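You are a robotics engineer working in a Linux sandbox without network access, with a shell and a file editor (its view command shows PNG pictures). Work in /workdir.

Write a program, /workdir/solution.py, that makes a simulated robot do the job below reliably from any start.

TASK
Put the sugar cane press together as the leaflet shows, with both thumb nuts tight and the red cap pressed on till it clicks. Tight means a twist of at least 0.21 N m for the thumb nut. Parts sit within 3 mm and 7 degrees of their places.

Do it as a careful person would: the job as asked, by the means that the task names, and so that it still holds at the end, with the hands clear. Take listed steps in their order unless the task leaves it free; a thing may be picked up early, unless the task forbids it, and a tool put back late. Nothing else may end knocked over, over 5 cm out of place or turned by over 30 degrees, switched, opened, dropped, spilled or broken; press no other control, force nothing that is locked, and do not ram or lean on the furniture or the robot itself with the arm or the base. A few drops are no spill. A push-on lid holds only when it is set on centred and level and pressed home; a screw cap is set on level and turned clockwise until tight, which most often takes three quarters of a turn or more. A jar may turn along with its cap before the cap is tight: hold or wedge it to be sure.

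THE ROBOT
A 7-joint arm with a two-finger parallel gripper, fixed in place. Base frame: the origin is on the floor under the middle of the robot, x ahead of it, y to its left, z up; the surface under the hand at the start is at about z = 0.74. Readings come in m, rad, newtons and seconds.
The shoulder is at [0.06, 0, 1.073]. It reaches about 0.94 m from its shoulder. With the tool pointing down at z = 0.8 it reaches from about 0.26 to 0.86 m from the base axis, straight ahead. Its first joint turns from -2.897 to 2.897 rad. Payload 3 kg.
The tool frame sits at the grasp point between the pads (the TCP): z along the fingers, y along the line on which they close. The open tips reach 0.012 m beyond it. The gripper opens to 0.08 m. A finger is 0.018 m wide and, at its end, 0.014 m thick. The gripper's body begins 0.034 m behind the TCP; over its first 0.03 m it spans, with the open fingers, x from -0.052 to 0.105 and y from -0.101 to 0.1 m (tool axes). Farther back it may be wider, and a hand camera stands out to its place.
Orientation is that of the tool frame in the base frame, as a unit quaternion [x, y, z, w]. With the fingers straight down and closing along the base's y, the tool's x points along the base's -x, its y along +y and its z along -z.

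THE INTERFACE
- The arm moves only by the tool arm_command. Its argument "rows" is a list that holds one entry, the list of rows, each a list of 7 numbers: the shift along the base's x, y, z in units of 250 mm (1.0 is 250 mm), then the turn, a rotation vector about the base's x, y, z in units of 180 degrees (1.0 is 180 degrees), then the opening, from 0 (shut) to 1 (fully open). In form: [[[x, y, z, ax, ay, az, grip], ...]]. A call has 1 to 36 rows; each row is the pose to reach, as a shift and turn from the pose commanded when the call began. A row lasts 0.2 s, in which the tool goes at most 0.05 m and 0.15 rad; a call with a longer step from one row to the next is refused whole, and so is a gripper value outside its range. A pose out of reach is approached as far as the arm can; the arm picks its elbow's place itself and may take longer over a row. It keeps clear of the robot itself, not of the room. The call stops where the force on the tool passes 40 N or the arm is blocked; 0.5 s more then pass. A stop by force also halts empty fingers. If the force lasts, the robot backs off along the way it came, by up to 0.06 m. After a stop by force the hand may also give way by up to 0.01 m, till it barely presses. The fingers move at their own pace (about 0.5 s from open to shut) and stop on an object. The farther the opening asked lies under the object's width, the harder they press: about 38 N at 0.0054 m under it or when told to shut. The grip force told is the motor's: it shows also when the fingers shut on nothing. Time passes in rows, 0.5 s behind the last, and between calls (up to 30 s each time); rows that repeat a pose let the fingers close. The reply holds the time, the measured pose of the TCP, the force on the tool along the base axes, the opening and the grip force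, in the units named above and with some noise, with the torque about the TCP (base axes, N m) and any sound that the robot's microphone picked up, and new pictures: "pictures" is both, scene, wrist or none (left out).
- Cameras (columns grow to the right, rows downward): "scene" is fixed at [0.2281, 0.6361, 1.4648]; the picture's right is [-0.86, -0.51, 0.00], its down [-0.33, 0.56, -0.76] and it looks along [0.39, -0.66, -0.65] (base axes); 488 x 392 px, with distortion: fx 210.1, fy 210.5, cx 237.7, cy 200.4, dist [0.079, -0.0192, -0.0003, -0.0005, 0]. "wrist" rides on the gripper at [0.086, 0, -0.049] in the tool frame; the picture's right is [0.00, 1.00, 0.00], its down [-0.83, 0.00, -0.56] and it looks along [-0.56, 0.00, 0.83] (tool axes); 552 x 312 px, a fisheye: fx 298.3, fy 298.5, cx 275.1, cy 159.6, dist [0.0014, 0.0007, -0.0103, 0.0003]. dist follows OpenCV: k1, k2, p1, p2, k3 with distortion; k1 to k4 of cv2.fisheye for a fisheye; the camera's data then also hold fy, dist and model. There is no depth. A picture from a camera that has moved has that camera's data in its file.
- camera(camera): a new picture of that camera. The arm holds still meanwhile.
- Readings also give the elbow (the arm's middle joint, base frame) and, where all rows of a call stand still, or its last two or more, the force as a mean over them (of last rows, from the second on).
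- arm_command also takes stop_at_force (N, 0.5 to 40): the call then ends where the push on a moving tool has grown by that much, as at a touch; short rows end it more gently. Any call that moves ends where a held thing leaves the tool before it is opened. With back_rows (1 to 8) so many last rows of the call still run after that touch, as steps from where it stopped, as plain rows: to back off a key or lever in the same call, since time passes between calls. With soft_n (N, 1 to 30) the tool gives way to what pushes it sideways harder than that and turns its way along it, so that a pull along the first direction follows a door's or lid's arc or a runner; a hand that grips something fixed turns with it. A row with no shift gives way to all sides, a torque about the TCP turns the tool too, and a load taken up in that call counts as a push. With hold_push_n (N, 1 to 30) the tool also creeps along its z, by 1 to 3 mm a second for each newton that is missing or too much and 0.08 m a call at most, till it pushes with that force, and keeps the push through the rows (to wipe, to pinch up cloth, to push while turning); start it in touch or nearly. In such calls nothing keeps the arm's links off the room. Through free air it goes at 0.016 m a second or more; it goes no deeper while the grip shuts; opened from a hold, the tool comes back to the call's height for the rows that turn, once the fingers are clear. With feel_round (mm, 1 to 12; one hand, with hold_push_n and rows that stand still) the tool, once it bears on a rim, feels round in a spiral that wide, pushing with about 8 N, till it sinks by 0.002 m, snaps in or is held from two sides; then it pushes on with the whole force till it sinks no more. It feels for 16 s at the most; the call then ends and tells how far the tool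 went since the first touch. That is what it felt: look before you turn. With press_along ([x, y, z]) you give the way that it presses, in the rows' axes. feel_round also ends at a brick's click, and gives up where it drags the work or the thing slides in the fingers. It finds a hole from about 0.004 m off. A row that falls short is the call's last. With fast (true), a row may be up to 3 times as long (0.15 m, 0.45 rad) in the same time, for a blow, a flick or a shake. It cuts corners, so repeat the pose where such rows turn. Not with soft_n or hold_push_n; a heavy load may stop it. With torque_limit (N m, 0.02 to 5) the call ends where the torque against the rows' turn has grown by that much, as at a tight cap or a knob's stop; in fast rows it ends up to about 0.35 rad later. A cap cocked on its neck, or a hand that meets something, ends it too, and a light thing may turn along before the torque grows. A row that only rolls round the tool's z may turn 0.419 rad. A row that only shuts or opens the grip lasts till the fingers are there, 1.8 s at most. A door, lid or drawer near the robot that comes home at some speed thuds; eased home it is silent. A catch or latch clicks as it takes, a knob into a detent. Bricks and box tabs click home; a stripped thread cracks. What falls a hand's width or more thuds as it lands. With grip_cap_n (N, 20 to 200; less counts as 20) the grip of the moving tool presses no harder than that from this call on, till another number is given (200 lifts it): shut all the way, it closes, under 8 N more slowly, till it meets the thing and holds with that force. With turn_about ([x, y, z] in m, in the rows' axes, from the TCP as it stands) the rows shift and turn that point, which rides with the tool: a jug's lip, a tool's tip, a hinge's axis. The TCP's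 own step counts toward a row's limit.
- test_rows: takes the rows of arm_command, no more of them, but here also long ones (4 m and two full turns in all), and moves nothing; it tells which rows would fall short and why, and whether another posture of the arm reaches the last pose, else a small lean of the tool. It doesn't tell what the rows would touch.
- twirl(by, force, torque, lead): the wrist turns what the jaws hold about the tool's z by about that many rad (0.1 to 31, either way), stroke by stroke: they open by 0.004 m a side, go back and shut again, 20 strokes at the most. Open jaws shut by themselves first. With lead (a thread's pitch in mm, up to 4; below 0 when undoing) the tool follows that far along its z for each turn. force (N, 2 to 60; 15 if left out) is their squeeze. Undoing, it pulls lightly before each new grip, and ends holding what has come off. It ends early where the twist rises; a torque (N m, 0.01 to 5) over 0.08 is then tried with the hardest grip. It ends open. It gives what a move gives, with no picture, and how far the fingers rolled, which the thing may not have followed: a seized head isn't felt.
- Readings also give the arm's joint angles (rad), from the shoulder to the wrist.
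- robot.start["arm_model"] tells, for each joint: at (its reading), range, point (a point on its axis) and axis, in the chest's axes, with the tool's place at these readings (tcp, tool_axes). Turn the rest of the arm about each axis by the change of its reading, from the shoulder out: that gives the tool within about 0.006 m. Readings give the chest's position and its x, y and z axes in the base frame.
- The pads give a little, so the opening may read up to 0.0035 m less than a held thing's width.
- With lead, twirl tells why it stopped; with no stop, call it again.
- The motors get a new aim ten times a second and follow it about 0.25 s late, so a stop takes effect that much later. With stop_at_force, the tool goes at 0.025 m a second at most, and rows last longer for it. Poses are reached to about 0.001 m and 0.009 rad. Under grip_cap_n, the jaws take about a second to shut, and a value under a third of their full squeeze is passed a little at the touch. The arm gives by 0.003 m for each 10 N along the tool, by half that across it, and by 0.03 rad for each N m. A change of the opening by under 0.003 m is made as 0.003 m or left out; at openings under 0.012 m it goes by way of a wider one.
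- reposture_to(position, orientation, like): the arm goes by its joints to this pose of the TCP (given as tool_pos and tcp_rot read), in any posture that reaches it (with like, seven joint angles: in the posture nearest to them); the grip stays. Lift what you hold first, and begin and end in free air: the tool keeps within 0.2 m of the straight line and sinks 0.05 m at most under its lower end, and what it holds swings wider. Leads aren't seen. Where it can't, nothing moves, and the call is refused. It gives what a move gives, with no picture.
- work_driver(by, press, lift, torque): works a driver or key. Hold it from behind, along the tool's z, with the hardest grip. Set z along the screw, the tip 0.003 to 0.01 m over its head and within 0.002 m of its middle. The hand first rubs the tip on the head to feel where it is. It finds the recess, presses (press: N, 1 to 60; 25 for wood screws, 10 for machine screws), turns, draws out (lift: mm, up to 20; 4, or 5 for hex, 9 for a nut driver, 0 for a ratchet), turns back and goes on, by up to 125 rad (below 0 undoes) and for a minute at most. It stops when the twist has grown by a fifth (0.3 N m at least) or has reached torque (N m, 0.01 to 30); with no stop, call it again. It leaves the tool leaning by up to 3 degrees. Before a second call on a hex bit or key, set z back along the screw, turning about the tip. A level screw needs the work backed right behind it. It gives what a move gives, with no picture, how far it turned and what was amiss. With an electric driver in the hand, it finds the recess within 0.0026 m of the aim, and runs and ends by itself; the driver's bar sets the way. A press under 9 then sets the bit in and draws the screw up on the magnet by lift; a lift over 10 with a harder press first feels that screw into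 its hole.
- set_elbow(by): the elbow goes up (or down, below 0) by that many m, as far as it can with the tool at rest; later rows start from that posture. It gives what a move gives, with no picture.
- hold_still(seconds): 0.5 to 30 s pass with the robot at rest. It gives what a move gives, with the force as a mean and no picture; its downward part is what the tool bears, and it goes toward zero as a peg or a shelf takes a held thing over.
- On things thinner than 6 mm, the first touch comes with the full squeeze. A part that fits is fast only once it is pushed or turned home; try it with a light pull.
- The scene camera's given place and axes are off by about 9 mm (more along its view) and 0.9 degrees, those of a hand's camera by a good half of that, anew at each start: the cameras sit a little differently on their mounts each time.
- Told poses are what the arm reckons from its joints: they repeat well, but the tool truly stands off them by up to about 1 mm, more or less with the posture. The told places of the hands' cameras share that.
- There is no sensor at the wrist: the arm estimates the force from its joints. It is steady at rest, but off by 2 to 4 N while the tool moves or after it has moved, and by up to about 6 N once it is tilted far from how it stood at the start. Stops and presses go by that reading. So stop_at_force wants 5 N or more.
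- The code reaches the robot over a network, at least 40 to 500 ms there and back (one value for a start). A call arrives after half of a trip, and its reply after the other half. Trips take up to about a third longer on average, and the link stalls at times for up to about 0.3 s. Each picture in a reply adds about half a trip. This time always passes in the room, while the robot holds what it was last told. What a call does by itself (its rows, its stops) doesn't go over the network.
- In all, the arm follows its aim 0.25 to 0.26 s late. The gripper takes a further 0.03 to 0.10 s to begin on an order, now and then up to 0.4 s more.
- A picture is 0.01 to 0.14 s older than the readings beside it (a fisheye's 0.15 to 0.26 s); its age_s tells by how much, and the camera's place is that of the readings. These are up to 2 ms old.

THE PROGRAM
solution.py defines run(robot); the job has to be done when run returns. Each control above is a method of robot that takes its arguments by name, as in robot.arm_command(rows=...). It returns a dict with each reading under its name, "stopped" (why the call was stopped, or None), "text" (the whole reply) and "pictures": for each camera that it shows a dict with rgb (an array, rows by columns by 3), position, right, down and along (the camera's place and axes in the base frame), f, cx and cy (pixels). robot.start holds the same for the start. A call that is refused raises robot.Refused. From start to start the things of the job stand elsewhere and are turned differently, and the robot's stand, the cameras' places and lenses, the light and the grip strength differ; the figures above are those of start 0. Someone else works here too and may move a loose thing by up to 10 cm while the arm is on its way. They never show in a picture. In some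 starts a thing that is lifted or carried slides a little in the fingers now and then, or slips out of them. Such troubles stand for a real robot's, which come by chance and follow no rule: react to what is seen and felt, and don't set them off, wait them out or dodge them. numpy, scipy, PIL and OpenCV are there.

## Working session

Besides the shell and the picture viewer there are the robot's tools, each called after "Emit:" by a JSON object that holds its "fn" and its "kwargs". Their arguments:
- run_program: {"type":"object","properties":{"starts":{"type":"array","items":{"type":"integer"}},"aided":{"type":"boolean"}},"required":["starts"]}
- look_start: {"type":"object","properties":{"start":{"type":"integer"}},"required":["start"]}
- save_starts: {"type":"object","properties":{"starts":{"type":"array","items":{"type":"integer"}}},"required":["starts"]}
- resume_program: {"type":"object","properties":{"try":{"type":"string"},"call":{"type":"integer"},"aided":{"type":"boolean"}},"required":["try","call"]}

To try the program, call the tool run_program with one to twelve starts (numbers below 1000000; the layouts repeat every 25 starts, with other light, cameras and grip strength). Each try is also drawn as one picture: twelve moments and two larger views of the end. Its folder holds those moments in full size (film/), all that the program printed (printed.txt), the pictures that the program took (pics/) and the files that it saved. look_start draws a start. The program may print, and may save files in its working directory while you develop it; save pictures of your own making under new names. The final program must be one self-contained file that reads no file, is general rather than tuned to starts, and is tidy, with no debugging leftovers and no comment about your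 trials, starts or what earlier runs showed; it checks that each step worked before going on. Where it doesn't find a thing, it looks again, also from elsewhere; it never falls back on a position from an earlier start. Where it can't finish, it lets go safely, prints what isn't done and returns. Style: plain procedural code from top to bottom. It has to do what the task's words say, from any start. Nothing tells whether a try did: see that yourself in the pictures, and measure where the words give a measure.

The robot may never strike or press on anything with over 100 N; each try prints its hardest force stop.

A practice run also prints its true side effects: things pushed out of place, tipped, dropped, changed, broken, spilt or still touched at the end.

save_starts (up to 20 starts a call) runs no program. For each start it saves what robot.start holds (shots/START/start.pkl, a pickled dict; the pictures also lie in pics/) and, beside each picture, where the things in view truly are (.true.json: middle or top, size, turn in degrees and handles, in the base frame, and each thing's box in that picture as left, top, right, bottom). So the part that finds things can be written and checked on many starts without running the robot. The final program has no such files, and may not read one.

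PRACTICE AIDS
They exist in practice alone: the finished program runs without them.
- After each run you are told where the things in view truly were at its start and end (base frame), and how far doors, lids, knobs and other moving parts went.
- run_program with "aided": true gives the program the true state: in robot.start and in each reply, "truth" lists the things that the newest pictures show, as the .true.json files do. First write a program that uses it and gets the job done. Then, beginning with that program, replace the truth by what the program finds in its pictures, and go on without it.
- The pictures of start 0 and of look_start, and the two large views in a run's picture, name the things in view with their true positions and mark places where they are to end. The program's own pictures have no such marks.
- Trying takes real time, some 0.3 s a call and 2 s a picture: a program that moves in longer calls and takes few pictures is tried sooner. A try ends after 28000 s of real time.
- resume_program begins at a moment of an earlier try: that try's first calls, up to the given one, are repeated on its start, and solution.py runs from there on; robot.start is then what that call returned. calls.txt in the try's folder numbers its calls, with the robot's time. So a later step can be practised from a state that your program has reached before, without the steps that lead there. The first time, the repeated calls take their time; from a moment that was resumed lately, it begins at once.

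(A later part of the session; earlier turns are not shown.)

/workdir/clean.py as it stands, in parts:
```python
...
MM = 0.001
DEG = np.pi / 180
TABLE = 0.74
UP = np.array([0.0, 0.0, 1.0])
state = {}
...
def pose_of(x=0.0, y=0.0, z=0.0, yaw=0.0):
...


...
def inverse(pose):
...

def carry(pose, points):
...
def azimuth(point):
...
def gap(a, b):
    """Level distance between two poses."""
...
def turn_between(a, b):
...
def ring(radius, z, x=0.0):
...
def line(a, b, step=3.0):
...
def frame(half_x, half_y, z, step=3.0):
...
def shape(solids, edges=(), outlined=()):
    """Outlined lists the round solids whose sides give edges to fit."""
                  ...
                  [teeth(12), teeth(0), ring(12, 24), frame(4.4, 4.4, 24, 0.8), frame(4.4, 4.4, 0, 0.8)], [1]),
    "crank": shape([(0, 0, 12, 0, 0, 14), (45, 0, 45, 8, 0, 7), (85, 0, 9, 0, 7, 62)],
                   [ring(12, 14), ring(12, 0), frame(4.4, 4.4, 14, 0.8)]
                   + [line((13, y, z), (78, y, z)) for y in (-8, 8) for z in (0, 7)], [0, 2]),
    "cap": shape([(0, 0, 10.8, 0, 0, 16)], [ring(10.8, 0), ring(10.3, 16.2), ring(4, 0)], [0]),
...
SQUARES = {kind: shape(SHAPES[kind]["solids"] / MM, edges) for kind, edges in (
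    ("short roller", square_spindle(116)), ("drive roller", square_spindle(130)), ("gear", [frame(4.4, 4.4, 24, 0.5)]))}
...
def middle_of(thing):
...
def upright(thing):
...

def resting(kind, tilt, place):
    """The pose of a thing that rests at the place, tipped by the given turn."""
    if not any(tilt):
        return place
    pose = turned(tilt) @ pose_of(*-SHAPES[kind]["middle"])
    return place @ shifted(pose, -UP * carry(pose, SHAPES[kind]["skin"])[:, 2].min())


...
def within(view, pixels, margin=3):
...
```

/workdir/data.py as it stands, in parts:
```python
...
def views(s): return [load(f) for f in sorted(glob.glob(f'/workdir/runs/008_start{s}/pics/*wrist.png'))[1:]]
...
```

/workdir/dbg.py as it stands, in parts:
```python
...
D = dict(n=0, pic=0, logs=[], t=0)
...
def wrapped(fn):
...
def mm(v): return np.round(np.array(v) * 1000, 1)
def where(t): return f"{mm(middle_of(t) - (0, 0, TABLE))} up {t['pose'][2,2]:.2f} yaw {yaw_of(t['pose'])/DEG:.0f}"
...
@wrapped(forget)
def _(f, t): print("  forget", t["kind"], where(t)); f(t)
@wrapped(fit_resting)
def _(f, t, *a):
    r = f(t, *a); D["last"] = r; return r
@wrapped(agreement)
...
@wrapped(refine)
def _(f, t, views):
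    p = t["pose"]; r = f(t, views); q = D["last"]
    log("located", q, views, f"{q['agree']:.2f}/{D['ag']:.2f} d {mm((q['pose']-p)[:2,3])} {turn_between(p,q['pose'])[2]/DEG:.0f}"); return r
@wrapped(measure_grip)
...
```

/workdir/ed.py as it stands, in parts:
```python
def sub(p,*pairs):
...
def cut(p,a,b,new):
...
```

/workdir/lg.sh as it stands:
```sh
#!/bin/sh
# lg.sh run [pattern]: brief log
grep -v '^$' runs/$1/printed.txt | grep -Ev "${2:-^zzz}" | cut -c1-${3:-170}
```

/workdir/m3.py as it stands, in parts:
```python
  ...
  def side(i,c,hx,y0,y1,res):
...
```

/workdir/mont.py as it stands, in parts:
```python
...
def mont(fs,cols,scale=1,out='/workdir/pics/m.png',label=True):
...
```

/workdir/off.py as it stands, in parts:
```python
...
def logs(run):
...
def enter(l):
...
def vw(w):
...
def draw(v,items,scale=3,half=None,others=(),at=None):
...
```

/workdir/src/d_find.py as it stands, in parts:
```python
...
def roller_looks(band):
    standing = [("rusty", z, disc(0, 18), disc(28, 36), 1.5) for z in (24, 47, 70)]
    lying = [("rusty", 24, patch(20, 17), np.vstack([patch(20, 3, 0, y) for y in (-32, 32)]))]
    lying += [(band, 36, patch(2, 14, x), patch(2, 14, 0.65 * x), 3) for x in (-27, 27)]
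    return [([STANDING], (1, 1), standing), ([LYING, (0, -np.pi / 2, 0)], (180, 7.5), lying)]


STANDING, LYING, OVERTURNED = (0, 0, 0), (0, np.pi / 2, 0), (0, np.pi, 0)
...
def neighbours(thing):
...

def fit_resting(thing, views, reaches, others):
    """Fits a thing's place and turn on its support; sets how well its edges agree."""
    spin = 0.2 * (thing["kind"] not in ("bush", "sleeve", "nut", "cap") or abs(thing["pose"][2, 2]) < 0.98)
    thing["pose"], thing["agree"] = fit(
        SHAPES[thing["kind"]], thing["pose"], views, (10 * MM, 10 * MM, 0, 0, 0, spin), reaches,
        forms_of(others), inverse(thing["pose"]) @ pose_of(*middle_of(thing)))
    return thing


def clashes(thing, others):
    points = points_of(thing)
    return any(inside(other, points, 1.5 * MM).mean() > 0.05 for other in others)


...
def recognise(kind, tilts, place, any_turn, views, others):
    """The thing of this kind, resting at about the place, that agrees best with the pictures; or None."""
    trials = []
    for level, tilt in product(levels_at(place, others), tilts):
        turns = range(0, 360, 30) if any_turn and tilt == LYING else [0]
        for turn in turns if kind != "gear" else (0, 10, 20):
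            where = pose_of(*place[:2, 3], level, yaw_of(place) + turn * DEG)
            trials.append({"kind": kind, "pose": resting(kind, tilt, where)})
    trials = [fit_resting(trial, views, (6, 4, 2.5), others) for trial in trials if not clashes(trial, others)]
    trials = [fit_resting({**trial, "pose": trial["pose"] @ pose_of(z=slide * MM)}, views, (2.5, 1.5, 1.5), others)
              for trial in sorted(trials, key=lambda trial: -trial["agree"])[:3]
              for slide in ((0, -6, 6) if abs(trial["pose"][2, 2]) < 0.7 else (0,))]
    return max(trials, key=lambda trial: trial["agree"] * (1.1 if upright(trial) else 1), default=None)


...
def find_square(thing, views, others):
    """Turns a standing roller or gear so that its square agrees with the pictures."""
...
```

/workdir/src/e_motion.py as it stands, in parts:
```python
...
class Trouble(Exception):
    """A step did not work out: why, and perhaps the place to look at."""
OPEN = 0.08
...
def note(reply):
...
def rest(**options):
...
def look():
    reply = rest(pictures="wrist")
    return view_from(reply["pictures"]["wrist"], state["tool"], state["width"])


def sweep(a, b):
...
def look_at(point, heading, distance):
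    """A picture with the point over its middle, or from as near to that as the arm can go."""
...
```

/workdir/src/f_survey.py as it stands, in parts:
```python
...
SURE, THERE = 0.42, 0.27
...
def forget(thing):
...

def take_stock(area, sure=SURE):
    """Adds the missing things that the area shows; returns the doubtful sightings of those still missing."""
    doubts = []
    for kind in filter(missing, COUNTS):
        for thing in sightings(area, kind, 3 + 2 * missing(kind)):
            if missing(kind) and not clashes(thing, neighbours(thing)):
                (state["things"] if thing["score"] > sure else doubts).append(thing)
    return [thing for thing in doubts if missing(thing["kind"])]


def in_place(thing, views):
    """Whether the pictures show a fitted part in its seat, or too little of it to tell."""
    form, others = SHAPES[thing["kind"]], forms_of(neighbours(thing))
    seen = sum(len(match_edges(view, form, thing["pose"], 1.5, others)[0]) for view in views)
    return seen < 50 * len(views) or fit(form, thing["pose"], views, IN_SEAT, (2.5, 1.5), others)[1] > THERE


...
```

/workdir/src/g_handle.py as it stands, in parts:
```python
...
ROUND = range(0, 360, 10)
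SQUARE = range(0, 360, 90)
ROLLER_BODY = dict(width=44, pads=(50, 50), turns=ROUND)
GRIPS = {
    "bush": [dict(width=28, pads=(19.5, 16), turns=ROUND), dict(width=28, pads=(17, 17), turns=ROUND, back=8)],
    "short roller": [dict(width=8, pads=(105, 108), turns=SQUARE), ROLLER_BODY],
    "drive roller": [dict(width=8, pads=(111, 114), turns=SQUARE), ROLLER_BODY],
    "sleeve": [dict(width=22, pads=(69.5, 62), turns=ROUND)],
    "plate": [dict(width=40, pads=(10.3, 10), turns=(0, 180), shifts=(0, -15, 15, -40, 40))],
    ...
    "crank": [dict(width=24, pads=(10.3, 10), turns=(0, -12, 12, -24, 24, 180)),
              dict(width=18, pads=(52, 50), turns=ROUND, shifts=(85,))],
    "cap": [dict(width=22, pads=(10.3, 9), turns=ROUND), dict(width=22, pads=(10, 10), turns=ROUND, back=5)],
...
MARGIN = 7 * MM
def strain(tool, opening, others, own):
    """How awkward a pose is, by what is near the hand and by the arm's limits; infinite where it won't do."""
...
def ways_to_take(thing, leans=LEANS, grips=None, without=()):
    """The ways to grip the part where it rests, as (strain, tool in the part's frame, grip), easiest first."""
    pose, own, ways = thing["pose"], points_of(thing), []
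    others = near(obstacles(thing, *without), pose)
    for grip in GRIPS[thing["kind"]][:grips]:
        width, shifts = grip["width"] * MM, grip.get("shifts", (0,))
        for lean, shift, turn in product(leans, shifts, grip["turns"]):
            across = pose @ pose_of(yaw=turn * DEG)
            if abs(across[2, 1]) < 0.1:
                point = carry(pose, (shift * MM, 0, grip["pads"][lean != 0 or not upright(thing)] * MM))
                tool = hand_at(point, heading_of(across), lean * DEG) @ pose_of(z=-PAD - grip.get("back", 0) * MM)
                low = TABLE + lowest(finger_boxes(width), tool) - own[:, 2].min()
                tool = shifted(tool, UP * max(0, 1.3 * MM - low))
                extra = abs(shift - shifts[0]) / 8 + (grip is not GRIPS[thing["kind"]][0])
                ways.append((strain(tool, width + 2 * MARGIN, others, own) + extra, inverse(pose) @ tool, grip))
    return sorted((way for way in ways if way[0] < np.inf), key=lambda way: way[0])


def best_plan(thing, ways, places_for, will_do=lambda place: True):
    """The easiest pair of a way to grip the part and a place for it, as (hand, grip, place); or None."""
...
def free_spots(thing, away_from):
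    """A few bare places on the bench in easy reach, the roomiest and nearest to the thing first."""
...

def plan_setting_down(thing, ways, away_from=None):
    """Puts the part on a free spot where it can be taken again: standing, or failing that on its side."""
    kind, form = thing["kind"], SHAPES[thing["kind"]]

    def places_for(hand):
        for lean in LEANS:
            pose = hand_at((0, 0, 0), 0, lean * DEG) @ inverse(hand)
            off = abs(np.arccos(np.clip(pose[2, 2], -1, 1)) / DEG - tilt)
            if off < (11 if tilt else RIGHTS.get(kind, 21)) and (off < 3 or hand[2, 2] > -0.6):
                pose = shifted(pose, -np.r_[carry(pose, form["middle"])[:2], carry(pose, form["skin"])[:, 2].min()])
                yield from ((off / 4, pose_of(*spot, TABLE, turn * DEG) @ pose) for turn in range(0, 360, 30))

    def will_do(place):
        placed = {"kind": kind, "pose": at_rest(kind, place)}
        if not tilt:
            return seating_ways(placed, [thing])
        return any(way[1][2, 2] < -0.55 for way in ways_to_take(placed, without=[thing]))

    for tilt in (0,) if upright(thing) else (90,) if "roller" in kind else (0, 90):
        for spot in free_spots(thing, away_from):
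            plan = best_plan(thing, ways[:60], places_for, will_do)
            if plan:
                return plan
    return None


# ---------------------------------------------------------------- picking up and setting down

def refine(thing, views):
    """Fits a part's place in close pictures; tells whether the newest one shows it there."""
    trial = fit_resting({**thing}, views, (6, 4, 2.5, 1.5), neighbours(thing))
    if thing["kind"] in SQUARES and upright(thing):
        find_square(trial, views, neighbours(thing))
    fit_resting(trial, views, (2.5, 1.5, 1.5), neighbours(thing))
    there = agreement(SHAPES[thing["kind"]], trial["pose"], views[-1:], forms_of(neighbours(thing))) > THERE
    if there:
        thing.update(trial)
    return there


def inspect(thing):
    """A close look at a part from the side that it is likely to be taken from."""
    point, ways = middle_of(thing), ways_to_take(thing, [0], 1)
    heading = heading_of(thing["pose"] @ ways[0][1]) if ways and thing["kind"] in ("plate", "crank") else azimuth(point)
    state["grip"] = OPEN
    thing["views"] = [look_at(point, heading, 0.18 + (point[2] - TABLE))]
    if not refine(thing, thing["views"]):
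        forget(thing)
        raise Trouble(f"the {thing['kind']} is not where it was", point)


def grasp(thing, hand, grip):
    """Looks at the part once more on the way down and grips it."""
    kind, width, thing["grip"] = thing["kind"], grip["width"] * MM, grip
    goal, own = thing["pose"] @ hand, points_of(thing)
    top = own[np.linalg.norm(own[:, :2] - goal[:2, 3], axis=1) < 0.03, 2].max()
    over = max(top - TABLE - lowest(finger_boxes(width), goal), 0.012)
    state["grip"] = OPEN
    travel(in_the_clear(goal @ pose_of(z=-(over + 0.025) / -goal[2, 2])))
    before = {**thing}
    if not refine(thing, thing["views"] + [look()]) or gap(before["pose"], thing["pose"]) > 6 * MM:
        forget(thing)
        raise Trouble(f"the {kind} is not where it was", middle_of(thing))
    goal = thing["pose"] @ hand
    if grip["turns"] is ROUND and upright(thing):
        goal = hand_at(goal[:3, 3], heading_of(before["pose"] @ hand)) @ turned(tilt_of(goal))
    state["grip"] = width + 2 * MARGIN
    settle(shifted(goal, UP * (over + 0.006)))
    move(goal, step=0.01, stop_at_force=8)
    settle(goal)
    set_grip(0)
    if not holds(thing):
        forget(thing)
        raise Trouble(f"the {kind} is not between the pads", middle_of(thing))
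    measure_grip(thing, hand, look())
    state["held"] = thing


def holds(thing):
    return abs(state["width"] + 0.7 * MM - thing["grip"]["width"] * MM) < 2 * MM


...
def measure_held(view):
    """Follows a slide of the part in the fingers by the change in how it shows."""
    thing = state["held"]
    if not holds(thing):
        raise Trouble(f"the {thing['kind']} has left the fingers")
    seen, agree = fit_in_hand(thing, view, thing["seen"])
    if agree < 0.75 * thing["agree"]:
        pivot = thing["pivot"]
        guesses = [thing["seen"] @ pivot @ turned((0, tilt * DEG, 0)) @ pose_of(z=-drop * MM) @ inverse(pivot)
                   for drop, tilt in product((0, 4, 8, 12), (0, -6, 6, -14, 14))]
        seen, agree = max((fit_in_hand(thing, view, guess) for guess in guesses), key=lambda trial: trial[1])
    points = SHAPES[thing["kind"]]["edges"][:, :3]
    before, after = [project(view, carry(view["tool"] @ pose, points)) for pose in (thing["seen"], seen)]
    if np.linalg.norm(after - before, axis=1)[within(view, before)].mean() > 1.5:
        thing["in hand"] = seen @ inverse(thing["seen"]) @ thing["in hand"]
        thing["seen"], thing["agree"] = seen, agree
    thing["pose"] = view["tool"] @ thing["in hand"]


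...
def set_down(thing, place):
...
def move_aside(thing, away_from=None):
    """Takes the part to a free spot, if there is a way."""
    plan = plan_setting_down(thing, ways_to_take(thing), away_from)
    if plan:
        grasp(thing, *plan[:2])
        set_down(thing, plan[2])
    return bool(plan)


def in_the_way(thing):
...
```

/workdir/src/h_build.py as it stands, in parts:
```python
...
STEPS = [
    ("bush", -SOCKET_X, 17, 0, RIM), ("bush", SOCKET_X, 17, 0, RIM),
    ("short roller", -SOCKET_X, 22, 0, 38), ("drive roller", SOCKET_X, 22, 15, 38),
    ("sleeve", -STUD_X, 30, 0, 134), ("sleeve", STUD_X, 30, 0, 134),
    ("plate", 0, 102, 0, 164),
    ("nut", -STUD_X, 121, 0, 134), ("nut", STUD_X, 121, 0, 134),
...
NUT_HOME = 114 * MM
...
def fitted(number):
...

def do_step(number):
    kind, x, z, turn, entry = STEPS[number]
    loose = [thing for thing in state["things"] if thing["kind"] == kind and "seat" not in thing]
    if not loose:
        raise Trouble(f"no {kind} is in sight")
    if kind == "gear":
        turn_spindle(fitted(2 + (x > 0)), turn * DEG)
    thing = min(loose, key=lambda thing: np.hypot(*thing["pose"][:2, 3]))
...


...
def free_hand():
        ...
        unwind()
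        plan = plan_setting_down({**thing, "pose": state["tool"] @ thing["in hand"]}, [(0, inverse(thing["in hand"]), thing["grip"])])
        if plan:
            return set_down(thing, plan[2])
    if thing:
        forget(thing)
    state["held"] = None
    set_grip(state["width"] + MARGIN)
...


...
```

```bash
cd /workdir && for s in 53 54 64 74; do echo "== $s"; ./lg.sh 026_start$s 'twirl|base base 0.[5-9]|located [a-z ]* 0.[5-9]./0.[5-9]|twist at the|check|gripped.* 0.[6-9]. F|down.*lean -?[01]$|held [a-z ]*0.[6-9].*\]  $' 150 | head -42; done
```

```text
== 53
1 78 stock base cpu 54 missing [] leaflet 0.82; holder 0.86; drive roller 0.67; short roller 0.67; plate 0.85; crank 0.75; gear 0.89; gear 0.77; sleev
45 306 held sleeve 0.56 d [ 0.1 -0.  -0. ] rot [0.  0.5 0. ]  
54 341 base base 0.00 d [0. 0.] 0.00
55 344 base base 0.31 d [-0.2  0.6] -0.08
76 887 square short roller 1.1
85 927 square drive roller -0.8
  * 1033 heard snap
The press is together.
END 1041 cpu 92
real 2118
== 54
1 67 stock base cpu 52 missing [] leaflet 0.77; holder 0.91; drive roller 0.61; short roller 0.62; plate 0.86; crank 0.70; gear 0.78; gear 0.73; sleev
3 105 located bush 0.37/0.02 d [0. 0.] 0
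  forget bush [721.2  65.7  12.5] up 1.00 yaw 0
Setback: the bush is not where it was
5 123 stock base cpu 2 missing [] bush 0.75 [757.2 120.3  12.5] up 1.00 yaw 0
10 169 set down bush [563.9 412.8  12.5] up 1.00 yaw -160 tilt 0 lean 19
63 369 base base 0.00 d [0. 0.] 0.00
64 372 base base 0.25 d [0.2 0.1] -0.09
65 376 base base 0.20 d [ 0.2 -0.2] 0.06
Setback: the base is not where it was
69 401 stock base cpu 0 missing [] 
73 426 held plate 0.58 d [-0.2  0.   0.3] rot [ 0.   0.1 -0. ]  
74 426 base base 0.00 d [0. 0.] 0.00
75 428 base base 0.24 d [0.1 0.5] -0.03
76 431 base base 0.20 d [ 0.6 -0.1] 0.04
Setback: the base is not where it was
80 459 stock base cpu 0 missing [] 
85 481 base base 0.00 d [0. 0.] 0.00
86 483 base base 0.25 d [-0.1 -0.1] 0.02
87 486 base base 0.23 d [-0.1  0.2] -0.01
Setback: the base is not where it was
91 511 stock base cpu 0 missing [] 
94 528 gripped plate w 39.9 lean -0 0.56 F 40 at [15.1 -0.1 13.1]
96 533 base base 0.00 d [0. 0.] 0.00
97 536 base base 0.22 d [-0.   0.1] -0.00
98 540 base base 0.23 d [ 0.4 -0.2] 0.02
Setback: the base is not where it was
102 567 stock base cpu 0 missing [] 
107 590 base base 0.00 d [0. 0.] 0.00
108 593 base base 0.25 d [-0.3  0.3] -0.10
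109 596 base base 0.20 d [-0.1  0.1] 0.16
Setback: the base is not where it was
113 624 stock base cpu 0 missing [] 
116 641 gripped plate w 39.9 lean -0 0.55 F 41 at [14.9 -0.1 13.9]
118 647 base base 0.00 d [0. 0.] 0.00
119 649 base base 0.22 d [0.2 0.2] -0.05
120 652 base base 0.21 d [ 0.2 -0.2] 0.16
Setback: the base is not where it was
Not done: plate, nut, nut, gear, gear, crank, cap
END 663 cpu 106
real 1080
== 64
1 85 stock base cpu 48 missing [] leaflet 0.76; holder 0.86; drive roller 0.69; short roller 0.72; plate 0.86; crank 0.78; gear 0.85; gear 0.77; sleev
3 127 located bush 0.41/0.06 d [-0. -0.] 0
  forget bush [648.8 425.1  12.5] up 1.00 yaw 0
Setback: the bush is not where it was
4 152 stock base cpu 1 missing [] bush 0.76 [621.7 367.1  12.5] up 1.00 yaw 0
17 241 set down bush [493.1 563.7  12.5] up 1.00 yaw -60 tilt 0 lean 30
54 433 set down sleeve [533.1 523.7  36. ] up 1.00 yaw 50 tilt 0 lean -20
67 500 base base 0.00 d [0. 0.] 0.00
68 503 base base 0.28 d [-0.6  0.2] -0.02
85 824 set down nut [ 633.1 -196.3    8.8] up 1.00 yaw -90 tilt 0 lean -10
94 1086 square short roller 2.5
103 1131 square drive roller -0.7
113 1178 located crank 0.60/0.49 d [0.1 0.1] 0
114 1186 gripped crank w 23.1 lean -20 0.54 F 35 at [ 4.9 -0.6 15.7]
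116 1198 set down crank [ 653.1 -396.3   19.6] up 1.00 yaw 24 tilt 0 lean -20
119 1214 gripped crank w 23.4 lean 1 0.58 F 35 at [ 0.1 -0.1 13.3]
  * 1269 heard snap
The press is together.
END 1278 cpu 108
real 2415
== 74
1 72 stock base cpu 52 missing [] leaflet 0.81; holder 0.82; drive roller 0.65 [664.4 207.4  22.2] up 0.00 yaw 9; short roller 0.53; plate 0.85; crank
29 233 held drive roller 0.71 d [-0.8 -0.1 -0.1] rot [-0.  -0.8  0. ] SLID 
34 269 held drive roller 0.45 d [-0.1  0.1 -0.5] rot [0.  0.1 0. ]  WIDE
35 269 base base 0.00 d [0. 0.] 0.00
36 275 base base 0.48 d [0.6 0.1] 0.06
37 281 held drive roller 0.51 d [5.2 0.1 4.1] rot [0.  0.6 0. ] SLID WIDE
38 285 down drive roller True from [24.2 -0.9 43.5] to [24.2 -0.1 22.4] lean -56
51 341 gripped sleeve w 21.0 lean 0 0.58 F 27 at [ 0.  -0.  72.6]
61 393 base base 0.00 d [0. 0.] 0.00
62 396 base base 0.28 d [-0.1  0. ] -0.06
83 917 square short roller 2.2
92 962 square drive roller -8.8
93 966 square drive roller 0.5
94 966 located drive roller 0.58/0.43 d [-0.9  0.6] 7
95 974 gripped drive roller w 8.2 lean 0 0.17 F 27 at [  0.1  -0.3 115. ]
96 984 square drive roller 1.8
98 993 located gear 0.39/0.02 d [-0. -0.] 0
  forget gear [ 666.1 -332.3    8. ] up 1.00 yaw 41
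Setback: the gear is not where it was
100 1013 stock base cpu 2 missing [] gear 0.77 [ 748.6 -340.1    8. ] up 1.00 yaw 7
101 1025 square drive roller -1.5
  * stop 1072 stopped in row 5: the held thing left the tool; the commanded pose is now the measured one [ 724.3 -245.8  116.5]
Setback: a move fell short (stopped in row 5: the held thing left the tool; the commanded pose is now the measured one)
  forget crank [ 745.1 -201.7   19.6] up 1.00 yaw 67
113 1093 stock base cpu 1 missing [] crank 0.39 [ 740.1 -242.2   19.6] up 1.00 yaw 77
114 1098 located crank 0.37/0.37 d [-0.3 -2.9] 1
115 1100 located crank 0.30/0.28 d [1. 0.] 0
116 1107 gripped crank w 23.3 lean -0 0.19 F 27 at [ 0.4 -0.  13.5]
117 1117 held crank 0.19 d [-0.  -0.   7.7] rot [-0.  -0.3 -0.4] SLID WIDE
120 1124 held crank 0.18 d [ 0.2 -0.   0.5] rot [ 0.1 13.3 -0.2] SLID WIDE
122 1129 down crank True from [ 23.6   0.1 169.1] to [ 24.1  -0.2 153.2] lean -14
  * 1134 the tool went since the first touch [-0.0006, 0.0045, -0.0123]
  * stop 1134 stopped in row 3: it sank and bears again, or is held from two sides; the commanded pose i [699.2   5.4 162.2]
123 1135 down crank True from [ 21.4   3.4 140.7] to [ 21.4   3.9 140.8] lean -14
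125 1140 absent crank cran 0.26
Setback: the crank does not show in its seat
128 1155 absent crank cran 0.23
  forget crank [682.5 -53.1 159.1] up 1.00 yaw -108
129 1155 stock base cpu 1 missing ['crank']  DOUBT crank 0.23 0.18 [562.6   8.2  33.6] up 1.00 yaw -124; crank 0.17 0.13 [573.3   1.4 133.6] up 1.00 y
131 1176 stock base cpu 0 missing ['crank']  DOUBT crank 0.22 0.16 [790.3  10.4  33.6] up 1.00 yaw -21; crank 0.09 0.07 [738.5 -21.4  33.6] up 1.00 ya
132 1192 stock base cpu 1 missing ['crank']  DOUBT crank 0.27 0.26 [ 648.  -143.1   19.6] up 1.00 yaw -119; crank 0.21 0.17 [ 633.1 -186.3   19.6] up 
134 1208 stock base cpu 1 missing ['crank']  DOUBT crank 0.29 0.21 [706.7  24.1 133.6] up 1.00 yaw 125; crank 0.19 0.15 [676.6  62.1  33.6] up 1.00 ya
```

```bash
cd /workdir && cat > t10.py <<'E'
from off import *
ims=[]
def caps(x,r,z0,z1):
    return shape([(0,0,12,0,0,14),(45,0,45,8,0,7),(x,0,r,0,z0,z1)],[ring(r,z1,x),ring(r,z0,x)],[2])
for run,ns in (('026_start50',(119,120,124)),('026_start64',(112,113,117)),('026_start74',(110,111)),('026_start53',(94,))):
    L=logs(run)
    for n in ns:
        l=[x for x in L if x['n']==n][0]
        if l['kind']!='crank' or not l['views']: print(run,n,l['tag'],l['kind']);continue
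        state['mount']=l['mount'];v=vw(l['views'][-1])
        ims.append(draw(v,[(caps(85,10.5,9,62),l['pose'])],3,190,at=carry(l['pose'],(.085,0,.035))))
mont(ims,4,1)
E
python t10.py
```

```text
(no output)
```

View /workdir/pics/m.png

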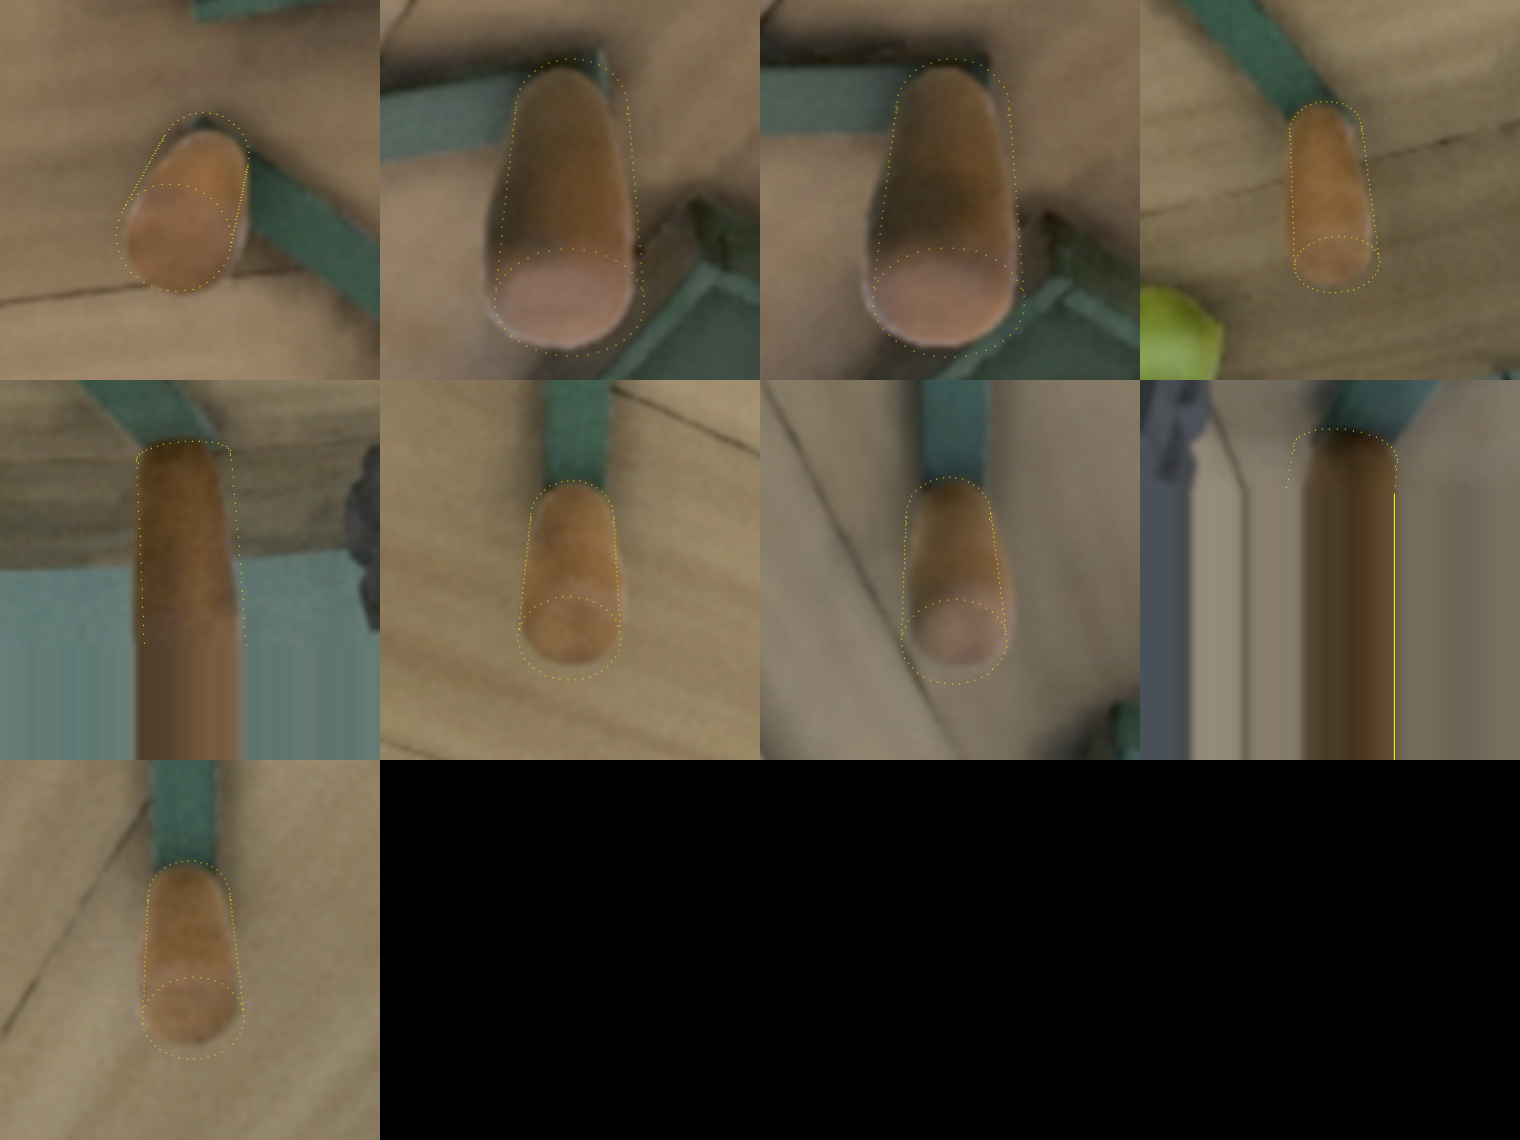

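```bash
cd /workdir && grep -l "left the tool" runs/*/printed.txt; f=$(grep -l "row 14: the held" runs/*/printed.txt | head -1); grep -v '^$' $f | grep -B22 "row 14: the held" | cut -c1-160 | head -14; grep -h "SLID" runs/02[3-6]*/printed.txt | cut -c1-120 | head -20; cat ed.py
```

```text
runs/011_start3/printed.txt
runs/018_start3/printed.txt
runs/026_start62/printed.txt
runs/026_start74/printed.txt
1 located nut  {'room': 0.014, 'agree': 0.5460000038146973}
2 gripped nut w 28.9 F [0.4 0.5 0. ] {}
Traceback (most recent call last):
  File "solution.py", line 962, in run
    insert(thing, seat, 134 * MM)
    ~~~~~~^^^^^^^^^^^^^^^^^^^^^^^
  File "solution.py", line 839, in insert
    travel(tool_at(entry + 0.02))
    ~~~~~~^^^^^^^^^^^^^^^^^^^^^^^
  File "solution.py", line 722, in travel
59 424 held plate 0.58 d [-1.   0.2  0.3] rot [-0.  -1.2 -0. ] SLID 
35 332 held drive roller 0.64 d [-0.1  0.  -1.9] rot [ 0.  -2.4  0. ] SLID 
40 370 held drive roller 0.73 d [ 0.1  0.  -0.8] rot [ 0.  -1.7  0. ] SLID 
55 461 held drive roller 0.67 d [ 0.1 -0.  -0.8] rot [ 0.  -5.8 -0. ] SLID WIDE
60 500 held drive roller 0.77 d [-0.5  0.  -0.8] rot [ 0. -2.  0.] SLID 
75 590 held drive roller 0.65 d [-0.3 -0.1 -1.1] rot [-0.   1.4 -0. ] SLID 
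80 642 held drive roller 0.74 d [-0.2  0.  -1.3] rot [ 0.  -3.8  0. ] SLID 
95 741 held drive roller 0.76 d [-0.3  0.  -1. ] rot [-0.  -6.5 -0. ] SLID WIDE
100 782 held drive roller 0.77 d [-0.2 -0.  -0.8] rot [-0.  -2.1 -0. ] SLID 
115 873 held drive roller 0.72 d [-0.2 -0.  -1. ] rot [ 0.  -3.8  0. ] SLID WIDE
120 916 held drive roller 0.79 d [-0.4 -0.1 -0.9] rot [ 0.  -5.5  0. ] SLID WIDE
135 1010 held drive roller 0.66 d [-0.5  0.1 -1. ] rot [-0.  -2.6 -0. ] SLID 
140 1050 held drive roller 0.75 d [-0.3  0.  -0.7] rot [-0.  -4.1 -0. ] SLID 
29 233 held drive roller 0.71 d [-0.8 -0.1 -0.1] rot [-0.  -0.8  0. ] SLID 
37 281 held drive roller 0.51 d [5.2 0.1 4.1] rot [0.  0.6 0. ] SLID WIDE
117 1117 held crank 0.19 d [-0.  -0.   7.7] rot [-0.  -0.3 -0.4] SLID WIDE
120 1124 held crank 0.18 d [ 0.2 -0.   0.5] rot [ 0.1 13.3 -0.2] SLID WIDE
def sub(p,*pairs):
    p=p if '.' in p else __import__('glob').glob(f'/workdir/src/{p}_*.py')[0];s=open(p).read()
    for a,b in pairs:
        assert a in s,(p,a);s=s.replace(a,b)
    open(p,'w').write(s)
def cut(p,a,b,new):
    p=p if '.' in p else __import__('glob').glob(f'/workdir/src/{p}_*.py')[0];s=open(p).read();i=s.index(a);j=s.index(b,i+1) if b else len(s);open(p,'w').write(s[:i]+new+s[j:])
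```

```bash
cd /workdir && git status --short 2>/dev/null | head -3; cp -r src src_026 && cat > p.py <<'E'
from ed import *
sub('b',('''(85, 0, 9, 0, 7, 62)],
                   [ring(12, 14), ring(12, 0), frame(4.4, 4.4, 14, 0.8)]
                   + [line((13, y, z), (78, y, z)) for y in (-8, 8) for z in (0, 7)], [0, 2]),''',
'''(84, 0, 8, 0, 7, 25), (84, 0, 10.5, 0, 25, 61)],
                   [ring(12, 14), ring(12, 0), frame(4.4, 4.4, 14, 0.8), ring(8, 7, 84)]
                   + [line((13, y, z), (78, y, z)) for y in (-8, 8) for z in (0, 7)], [0]),'''),
('''def resting(kind''','''def end_for_end(thing):
    return pose_of(*middle_of(thing), np.pi) @ pose_of(*-middle_of(thing)) @ thing["pose"]


def resting(kind'''))
sub('d',('''def clashes(''','''def fit_best(thing, views, reaches, others):
    """The same, from each pose that is easily mistaken for the thing's: slid along its length or end for end."""
    kind, lying = thing["kind"], abs(thing["pose"][2, 2]) < 0.7
    ends = [thing["pose"], end_for_end(thing)][:1 + (lying and kind != "sleeve")]
    slides = (0, -7 * MM, 7 * MM) if lying or kind in ("plate", "crank") else (0,)
    trials = []
    for end, slide, spin in product(ends, slides, (0, 30, 60) if lying and "roller" in kind else (0,)):
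        start = end @ (pose_of(z=slide, yaw=spin * DEG) if lying else pose_of(x=slide))
        trials.append(fit_resting({**thing, "pose": start}, views, reaches, others))
        trials[-1]["pose"] = trials[-1]["pose"] @ pose_of(yaw=-spin * DEG)
    return max(trials, key=lambda trial: trial["agree"])


def clashes('''),
('''    trials = [fit_resting({**trial, "pose": trial["pose"] @ pose_of(z=slide * MM)}, views, (2.5, 1.5, 1.5), others)
              for trial in sorted(trials, key=lambda trial: -trial["agree"])[:3]
              for slide in ((0, -6, 6) if abs(trial["pose"][2, 2]) < 0.7 else (0,))]
''','''    trials = [fit_best(trial, views, (2.5, 1.5, 1.5), others)
              for trial in sorted(trials, key=lambda trial: -trial["agree"])[:3]]
'''),
('''([LYING, (0, -np.pi / 2, 0)], (180, 7.5), lying)''','''([LYING], (180, 7.5), lying)'''),
('''def fit_resting(thing, views, reaches, others):
    """Fits a thing's place and turn on its support; sets how well its edges agree."""
    spin = 0.2 * (''','''def fit_resting(thing, views, reaches, others, spin=0.2):
    """Fits a thing's place and turn on its support; sets how well its edges agree."""
    spin *= ('''))
sub('e',('''    reply = rest(pictures="wrist")
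''','''    reply = rest(pictures="wrist")
    if state["held"]:
        state["held"]["pose"] = state["tool"] @ state["held"]["in hand"]
'''))
sub('f',('''def take_stock(''','''def lost(thing, how):
    """The trouble with a part that has to be found anew."""
    if "seat" not in thing:
        forget(thing)
    return Trouble(f"the {thing['kind']} {how}", middle_of(thing))


def take_stock('''))
cut('g','def refine(','def inspect(','''def refine(thing, views):
    """Fits a part's pose in close pictures, its place last in the newest; tells whether that shows it there."""
    others = neighbours(thing)
    trial = fit_best(thing, views, (6, 4, 2.5, 1.5), others)
    if thing["kind"] in SQUARES and upright(thing):
        find_square(trial, views, others)
    fit_resting(trial, views, (2.5, 1.5, 1.5), others)
    fit_resting(trial, views[-1:], (5, 3, 1.5, 1.5), others, spin=0)
    if trial["agree"] > THERE:
        thing.update(trial)
    return trial["agree"] > THERE


''')
sub('g',('''        forget(thing)
        raise Trouble(f"the {thing['kind']} is not where it was", point)''','''        raise lost(thing, "is not where it was")'''),
('''        forget(thing)
        raise Trouble(f"the {kind} is not where it was", middle_of(thing))''','''        raise lost(thing, "is not where it was")'''),
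('''        forget(thing)
        raise Trouble(f"the {kind} is not between the pads", middle_of(thing))''','''        raise lost(thing, "is not between the pads")'''),
('''    kind, width, thing["grip"] = thing["kind"], grip["width"] * MM, grip
''','''    width, thing["grip"] = grip["width"] * MM, grip
'''),
('''    return abs(state["width"] + 0.7 * MM - thing["grip"]["width"] * MM) < 2 * MM''',
'''    return -2.7 < state["width"] / MM - thing["grip"]["width"] < 1.3 + thing["grip"].get("play", 0)'''),
('''ROLLER_BODY = dict(width=44, pads=(50, 50), turns=ROUND)
''','''ROLLER_GRIPS = [dict(width=44, pads=(50, 50), turns=ROUND), dict(width=11, pads=(4, 4), turns=ROUND, from_below=True)]
'''),
('''turns=SQUARE), ROLLER_BODY]''','''turns=SQUARE, play=2.5), *ROLLER_GRIPS]'''),
('''[dict(width=22, pads=(69.5, 62), turns=ROUND)],''','''[dict(width=22, pads=(69.5, 62), turns=ROUND), dict(width=22, pads=(40, 40), turns=ROUND)],'''),
('''dict(width=18, pads=(52, 50), turns=ROUND, shifts=(85,))''','''dict(width=21, pads=(50, 48), turns=ROUND, shifts=(84,), play=1)'''),
('''    for grip in GRIPS[thing["kind"]][:grips]:''','''    for rank, grip in enumerate(GRIPS[thing["kind"]][:grips]):'''),
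('''                extra = abs(shift - shifts[0]) / 8 + (grip is not GRIPS[thing["kind"]][0])
                ways.append((strain(tool, width + 2 * MARGIN, others, own) + extra, inverse(pose) @ tool, grip))''',
'''                extra, hand = abs(shift - shifts[0]) / 8 + rank, inverse(pose) @ tool
                if hand[2, 2] > -0.05 or "from_below" not in grip:
                    ways.append((strain(tool, width + 2 * MARGIN, others, own) + extra, hand, grip))'''),
('''def plan_setting_down(thing, ways, away_from=None):
    """Puts the part on a free spot where it can be taken again: standing, or failing that on its side."""''',
'''def plan_setting_down(thing, ways, tilt, away_from=None):
    """Puts the part on a free spot where it can be taken again, standing (tilt 0) or on its side (90)."""'''),
('''    for tilt in (0,) if upright(thing) else (90,) if "roller" in kind else (0, 90):
        for spot in free_spots(thing, away_from):
            plan = best_plan(thing, ways[:60], places_for, will_do)
            if plan:
                return plan
    return None
''','''    for spot in free_spots(thing, away_from):
        plan = best_plan(thing, ways[:60], places_for, will_do)
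        if plan:
            return plan
    return None


def tilts_for(thing):
    return (0,) if upright(thing) else (90,) if "roller" in thing["kind"] else (0, 90)
'''),
('''    plan = plan_setting_down(thing, ways_to_take(thing), away_from)
    if plan:
        grasp(thing, *plan[:2])
        set_down(thing, plan[2])
    return bool(plan)
''','''    ends = [thing["pose"], end_for_end(thing)][:1 + (thing["kind"] == "sleeve" and not upright(thing))]
    for tilt, thing["pose"] in product(tilts_for(thing), ends):
        plan = plan_setting_down(thing, ways_to_take(thing), tilt, away_from)
        if plan:
            grasp(thing, *plan[:2])
            set_down(thing, plan[2])
            return True
    return False
'''),
('''            grasp(thing, *plan[:2])
            return inverse''','''            grasp(thing, *plan[:2])
            if thing["agree"] < THERE:
                state["held"] = None
                raise lost(thing, "does not sit in the fingers as planned")
            return inverse'''),
('''    if np.linalg.norm(after - before, axis=1)[within(view, before)].mean() > 1.5:''',
'''    if (np.linalg.norm(after - before, axis=1) - 1.5)[within(view, before)].sum() > 0:'''))
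sub('h',('''        plan = plan_setting_down({**thing, "pose": state["tool"] @ thing["in hand"]}, [(0, inverse(thing["in hand"]), thing["grip"])])
        if plan:
            return set_down(thing, plan[2])
    if thing:
        forget(thing)
''','''        thing["pose"] = state["tool"] @ thing["in hand"]
        for tilt in tilts_for(thing):
            plan = plan_setting_down(thing, [(0, inverse(thing["in hand"]), thing["grip"])], tilt)
            if plan:
                return set_down(thing, plan[2])
    if thing:
        forget(thing)
'''),
('''    thing = state["held"]
    if thing and holds(thing):''','''    thing = state["held"] if state["held"] and "seat" not in state["held"] else None
    if thing and holds(thing):'''),
('''    if not loose:
        raise Trouble(f"no {kind} is in sight")
''','''    if not loose:
        return look_in_seat(number)
'''),
('''def do_step(''','''def look_in_seat(number):
    """A part that is nowhere on the bench may be in its seat after all."""
    kind, x, z, turn, _ = STEPS[number]
    seat = pose_of(x * MM, 0, NUT_HOME if kind == "nut" else z * MM, turn * DEG)
    thing = {"kind": kind, "seat": seat, "step": number, "pose": state["base"]["pose"] @ seat}
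    point = middle_of(thing)
    if not in_place(thing, [look_at(point, azimuth(point) + side * DEG, 0.2) for side in (-50, 40, 130)], SURE):
        raise Trouble(f"no {kind} is in sight")
    state["things"].append(thing)


def do_step('''))
sub('f',('def in_place(thing, views):','def in_place(thing, views, sure=THERE):'),('(2.5, 1.5), others)[1] > THERE','(2.5, 1.5), others)[1] > sure'))
sub('dbg.py',('''@wrapped(fit_resting)
def _(f, t, *a):
    r = f(t, *a);''','''@wrapped(fit_resting)
def _(f, t, *a, **k):
    r = f(t, *a, **k); D["prev"] = D.get("ag2"); D["ag2"] = r["agree"];'''),
('''f"{q['agree']:.2f}/{D['ag']:.2f} d {mm((q['pose']-p)[:2,3])} {turn_between(p,q['pose'])[2]/DEG:.0f}")''','''f"{D['prev']:.2f}/{q['agree']:.2f} d {mm((q['pose']-p)[:2,3])} {turn_between(p,q['pose'])[2]/DEG:.0f}" + ("" if upright(q) else f" up {q['pose'][2,2]:.1f}"))'''),
('''def _(f, t, views):
    D["fit"] = None; r = f(t, views);''','''def _(f, t, views, *a):
    D["fit"] = None; r = f(t, views, *a);'''),
('''def _(f, t): print("  forget", t["kind"], where(t)); f(t)''','''def _(f, t): print("  forget", t["kind"], where(t), f"w {state['width']*1000:.1f}"); f(t)'''))
E
python p.py && ./dev.sh && cat dev.sh && sed -n '/^# In millimetres and degrees/,/^ROUND/p' src/g_handle.py && cat > t11.py <<'E'
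from off import *
def redo(run,n):
    L=logs(run);l=[x for x in L if x['n']==n][0];enter(l);V=[vw(w) for w in l['views']]
    t=min((t for t in state['things'] if t['kind']==l['kind']),key=lambda t:gap(t['pose'],l['pose']));p=t['pose'];t0=time.time()
    r=refine(t,V);print(run,n,l['txt'],'->',r,round(t['agree'],2),(t['pose']-p)[:2,3]*1000,round(time.time()-t0,1));return t
for a in (('026_start62',11),('026_start62',14),('026_start62',30),('026_start62',31),('026_start62',33),('026_start74',114),('026_start74',115),('026_start74',98),('026_start50',56),('026_start54',3),('026_start64',3),('026_start64',113),('026_start50',120),('026_start74',94)): t=redo(*a)
t=redo('026_start62',33);state['bench']=logs('026_start62')[0]['bench'];state['mid roll']=0
W=ways_to_take(t);print([(round(w[0],1),w[2]['width'],round(w[1][2,2],2)) for w in W])
p=plan_setting_down(t,W,90);print(p and (p[1],p[2][:3,3]))
E
python t11.py
```

```text
#!/bin/sh
cd /workdir; cat src/[a-z]_*.py > clean.py; cat clean.py dbg.py ${1:-exp.py} > solution.py; python3 -c "import solution"
# In millimetres and degrees. Width: between the pads. Pads: the height of their middle on the part, for an
# upright and for a leaning hand. Turns: the hand's headings to the part. Shifts: places along the part.
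# Back: how far the hand stays back. The first grip of a part is the one that it is seated with; the others serve to move it.

ROUND = range(0, 360, 10)
026_start62 11 0.58/0.24 d [-0. -0.] 0 -> True 0.8 [-0.17  2.27] 0.2
026_start62 14 0.43/0.36 d [-0.3  0.9] 0 -> True 0.72 [0.21 1.21] 0.2
026_start62 30 0.53/0.53 d [ 0.3 -0.6] -0 -> True 0.58 [-59.68 -72.4 ] 0.7
026_start62 31 0.54/0.56 d [0.  0.1] -0 -> True 0.7 [-59.69 -72.72] 1.2
026_start62 33 0.65/0.65 d [-0.1 -0.2] 0 -> True 0.65 [ 0.01 -0.01] 0.8
026_start74 114 0.37/0.37 d [-0.3 -2.9] 1 -> True 0.73 [1.2  7.62] 0.1
026_start74 115 0.30/0.28 d [1. 0.] 0 -> True 0.57 [0.05 7.66] 0.2
026_start74 98 0.39/0.02 d [-0. -0.] 0 -> False 0.73 [0. 0.] 0.3
026_start50 56 0.43/0.03 d [-0. -0.] -0 -> False 0.81 [0. 0.] 0.4
026_start54 3 0.37/0.02 d [0. 0.] 0 -> False 0.71 [0. 0.] 0.2
026_start64 3 0.41/0.06 d [-0. -0.] 0 -> False 0.77 [0. 0.] 0.1
026_start64 113 0.60/0.49 d [0.1 0.1] 0 -> True 0.61 [0.6  0.26] 0.1
026_start50 120 0.62/0.55 d [0.  0.2] 0 -> True 0.61 [0.13 0.35] 0.3
026_start74 94 0.58/0.43 d [-0.9  0.6] 7 -> True 0.55 [0.98 0.04] 0.5
026_start62 33 0.65/0.65 d [-0.1 -0.2] 0 -> True 0.65 [ 0.01 -0.01] 0.8
[(np.float64(4.5), 11, np.float64(-0.0)), (np.float64(5.6), 11, np.float64(0.09)), (np.float64(5.8), 11, np.float64(-0.0)), (np.float64(6.0), 11, np.float64(0.17)), (np.float64(6.9), 11, np.float64(0.09)), (np.float64(7.2), 11, np.float64(0.17)), (np.float64(8.2), 11, np.float64(0.26)), (np.float64(9.5), 11, np.float64(0.26))]
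({'width': 11, 'pads': (4, 4), 'turns': range(0, 360, 10), 'from_below': True}, array([0.57, 0.35, 0.76]))
```

```bash
cd /workdir && cat > exp_drop.py <<'E'
DROPPED = set(); WHICH = {1, 2, 3, 4, 5}; LAST = 6
NUT_HOME = 121 * MM
NAMES = {'bush': 'brass bush', 'sleeve': 'spacer sleeve', 'gear': 'gear wheel', 'plate': 'top plate', 'nut': 'thumb nut', 'cap': 'spindle cap'}
def screw_down(seat): pass
def steps_left(): return [n for n in range(LAST) if not fitted(n)]
@wrapped(note)
def _(f, reply):
    if reply.get("truth"): D["truth"] = reply["truth"]
    return f(reply)
@wrapped(inspect)
def _(f, t):
    try: f(t)
    finally:
        T = D.get("truth", []); T = T["things"] if isinstance(T, dict) else T
        c = [x for x in T if x["name"] == NAMES.get(t["kind"], t["kind"]) and "centre" in x]
        if c and DROPPED:
            x = min(c, key=lambda x: np.linalg.norm(np.array(x["centre"][:2]) - middle_of(t)[:2]))
            print("  true", mm(np.array(x["centre"]) - (0, 0, TABLE)), "tilt", x.get("tilt"), "| mine", where(t))
@wrapped(aim)
def _(f, thing, seat, entry):
    n = steps_left()[0]
    if n in WHICH and n not in DROPPED:
        DROPPED.add(n); t = state["tool"]; rng = np.random.default_rng(int(t[0, 3] * 1e5))
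        a = rng.uniform(0, 6.28); v = np.array([np.cos(a), np.sin(a), 0]) * 0.015
        rows = [[*((v * k + UP * z) / .25), 0, 0, 0, g] for k, z, g in ((0, .03, 0), (1, .055, 1), (2, .07, 1), (2.5, .09, 1), (2.5, .11, 1))]
        state["grip"] = OPEN; note(state["robot"].arm_command(rows=[rows])); print("DROP", thing["kind"], where(thing))
        raise Trouble("dropped")
    return f(thing, seat, entry)
E
./dev.sh exp_drop.py
```

```text
(no output)
```

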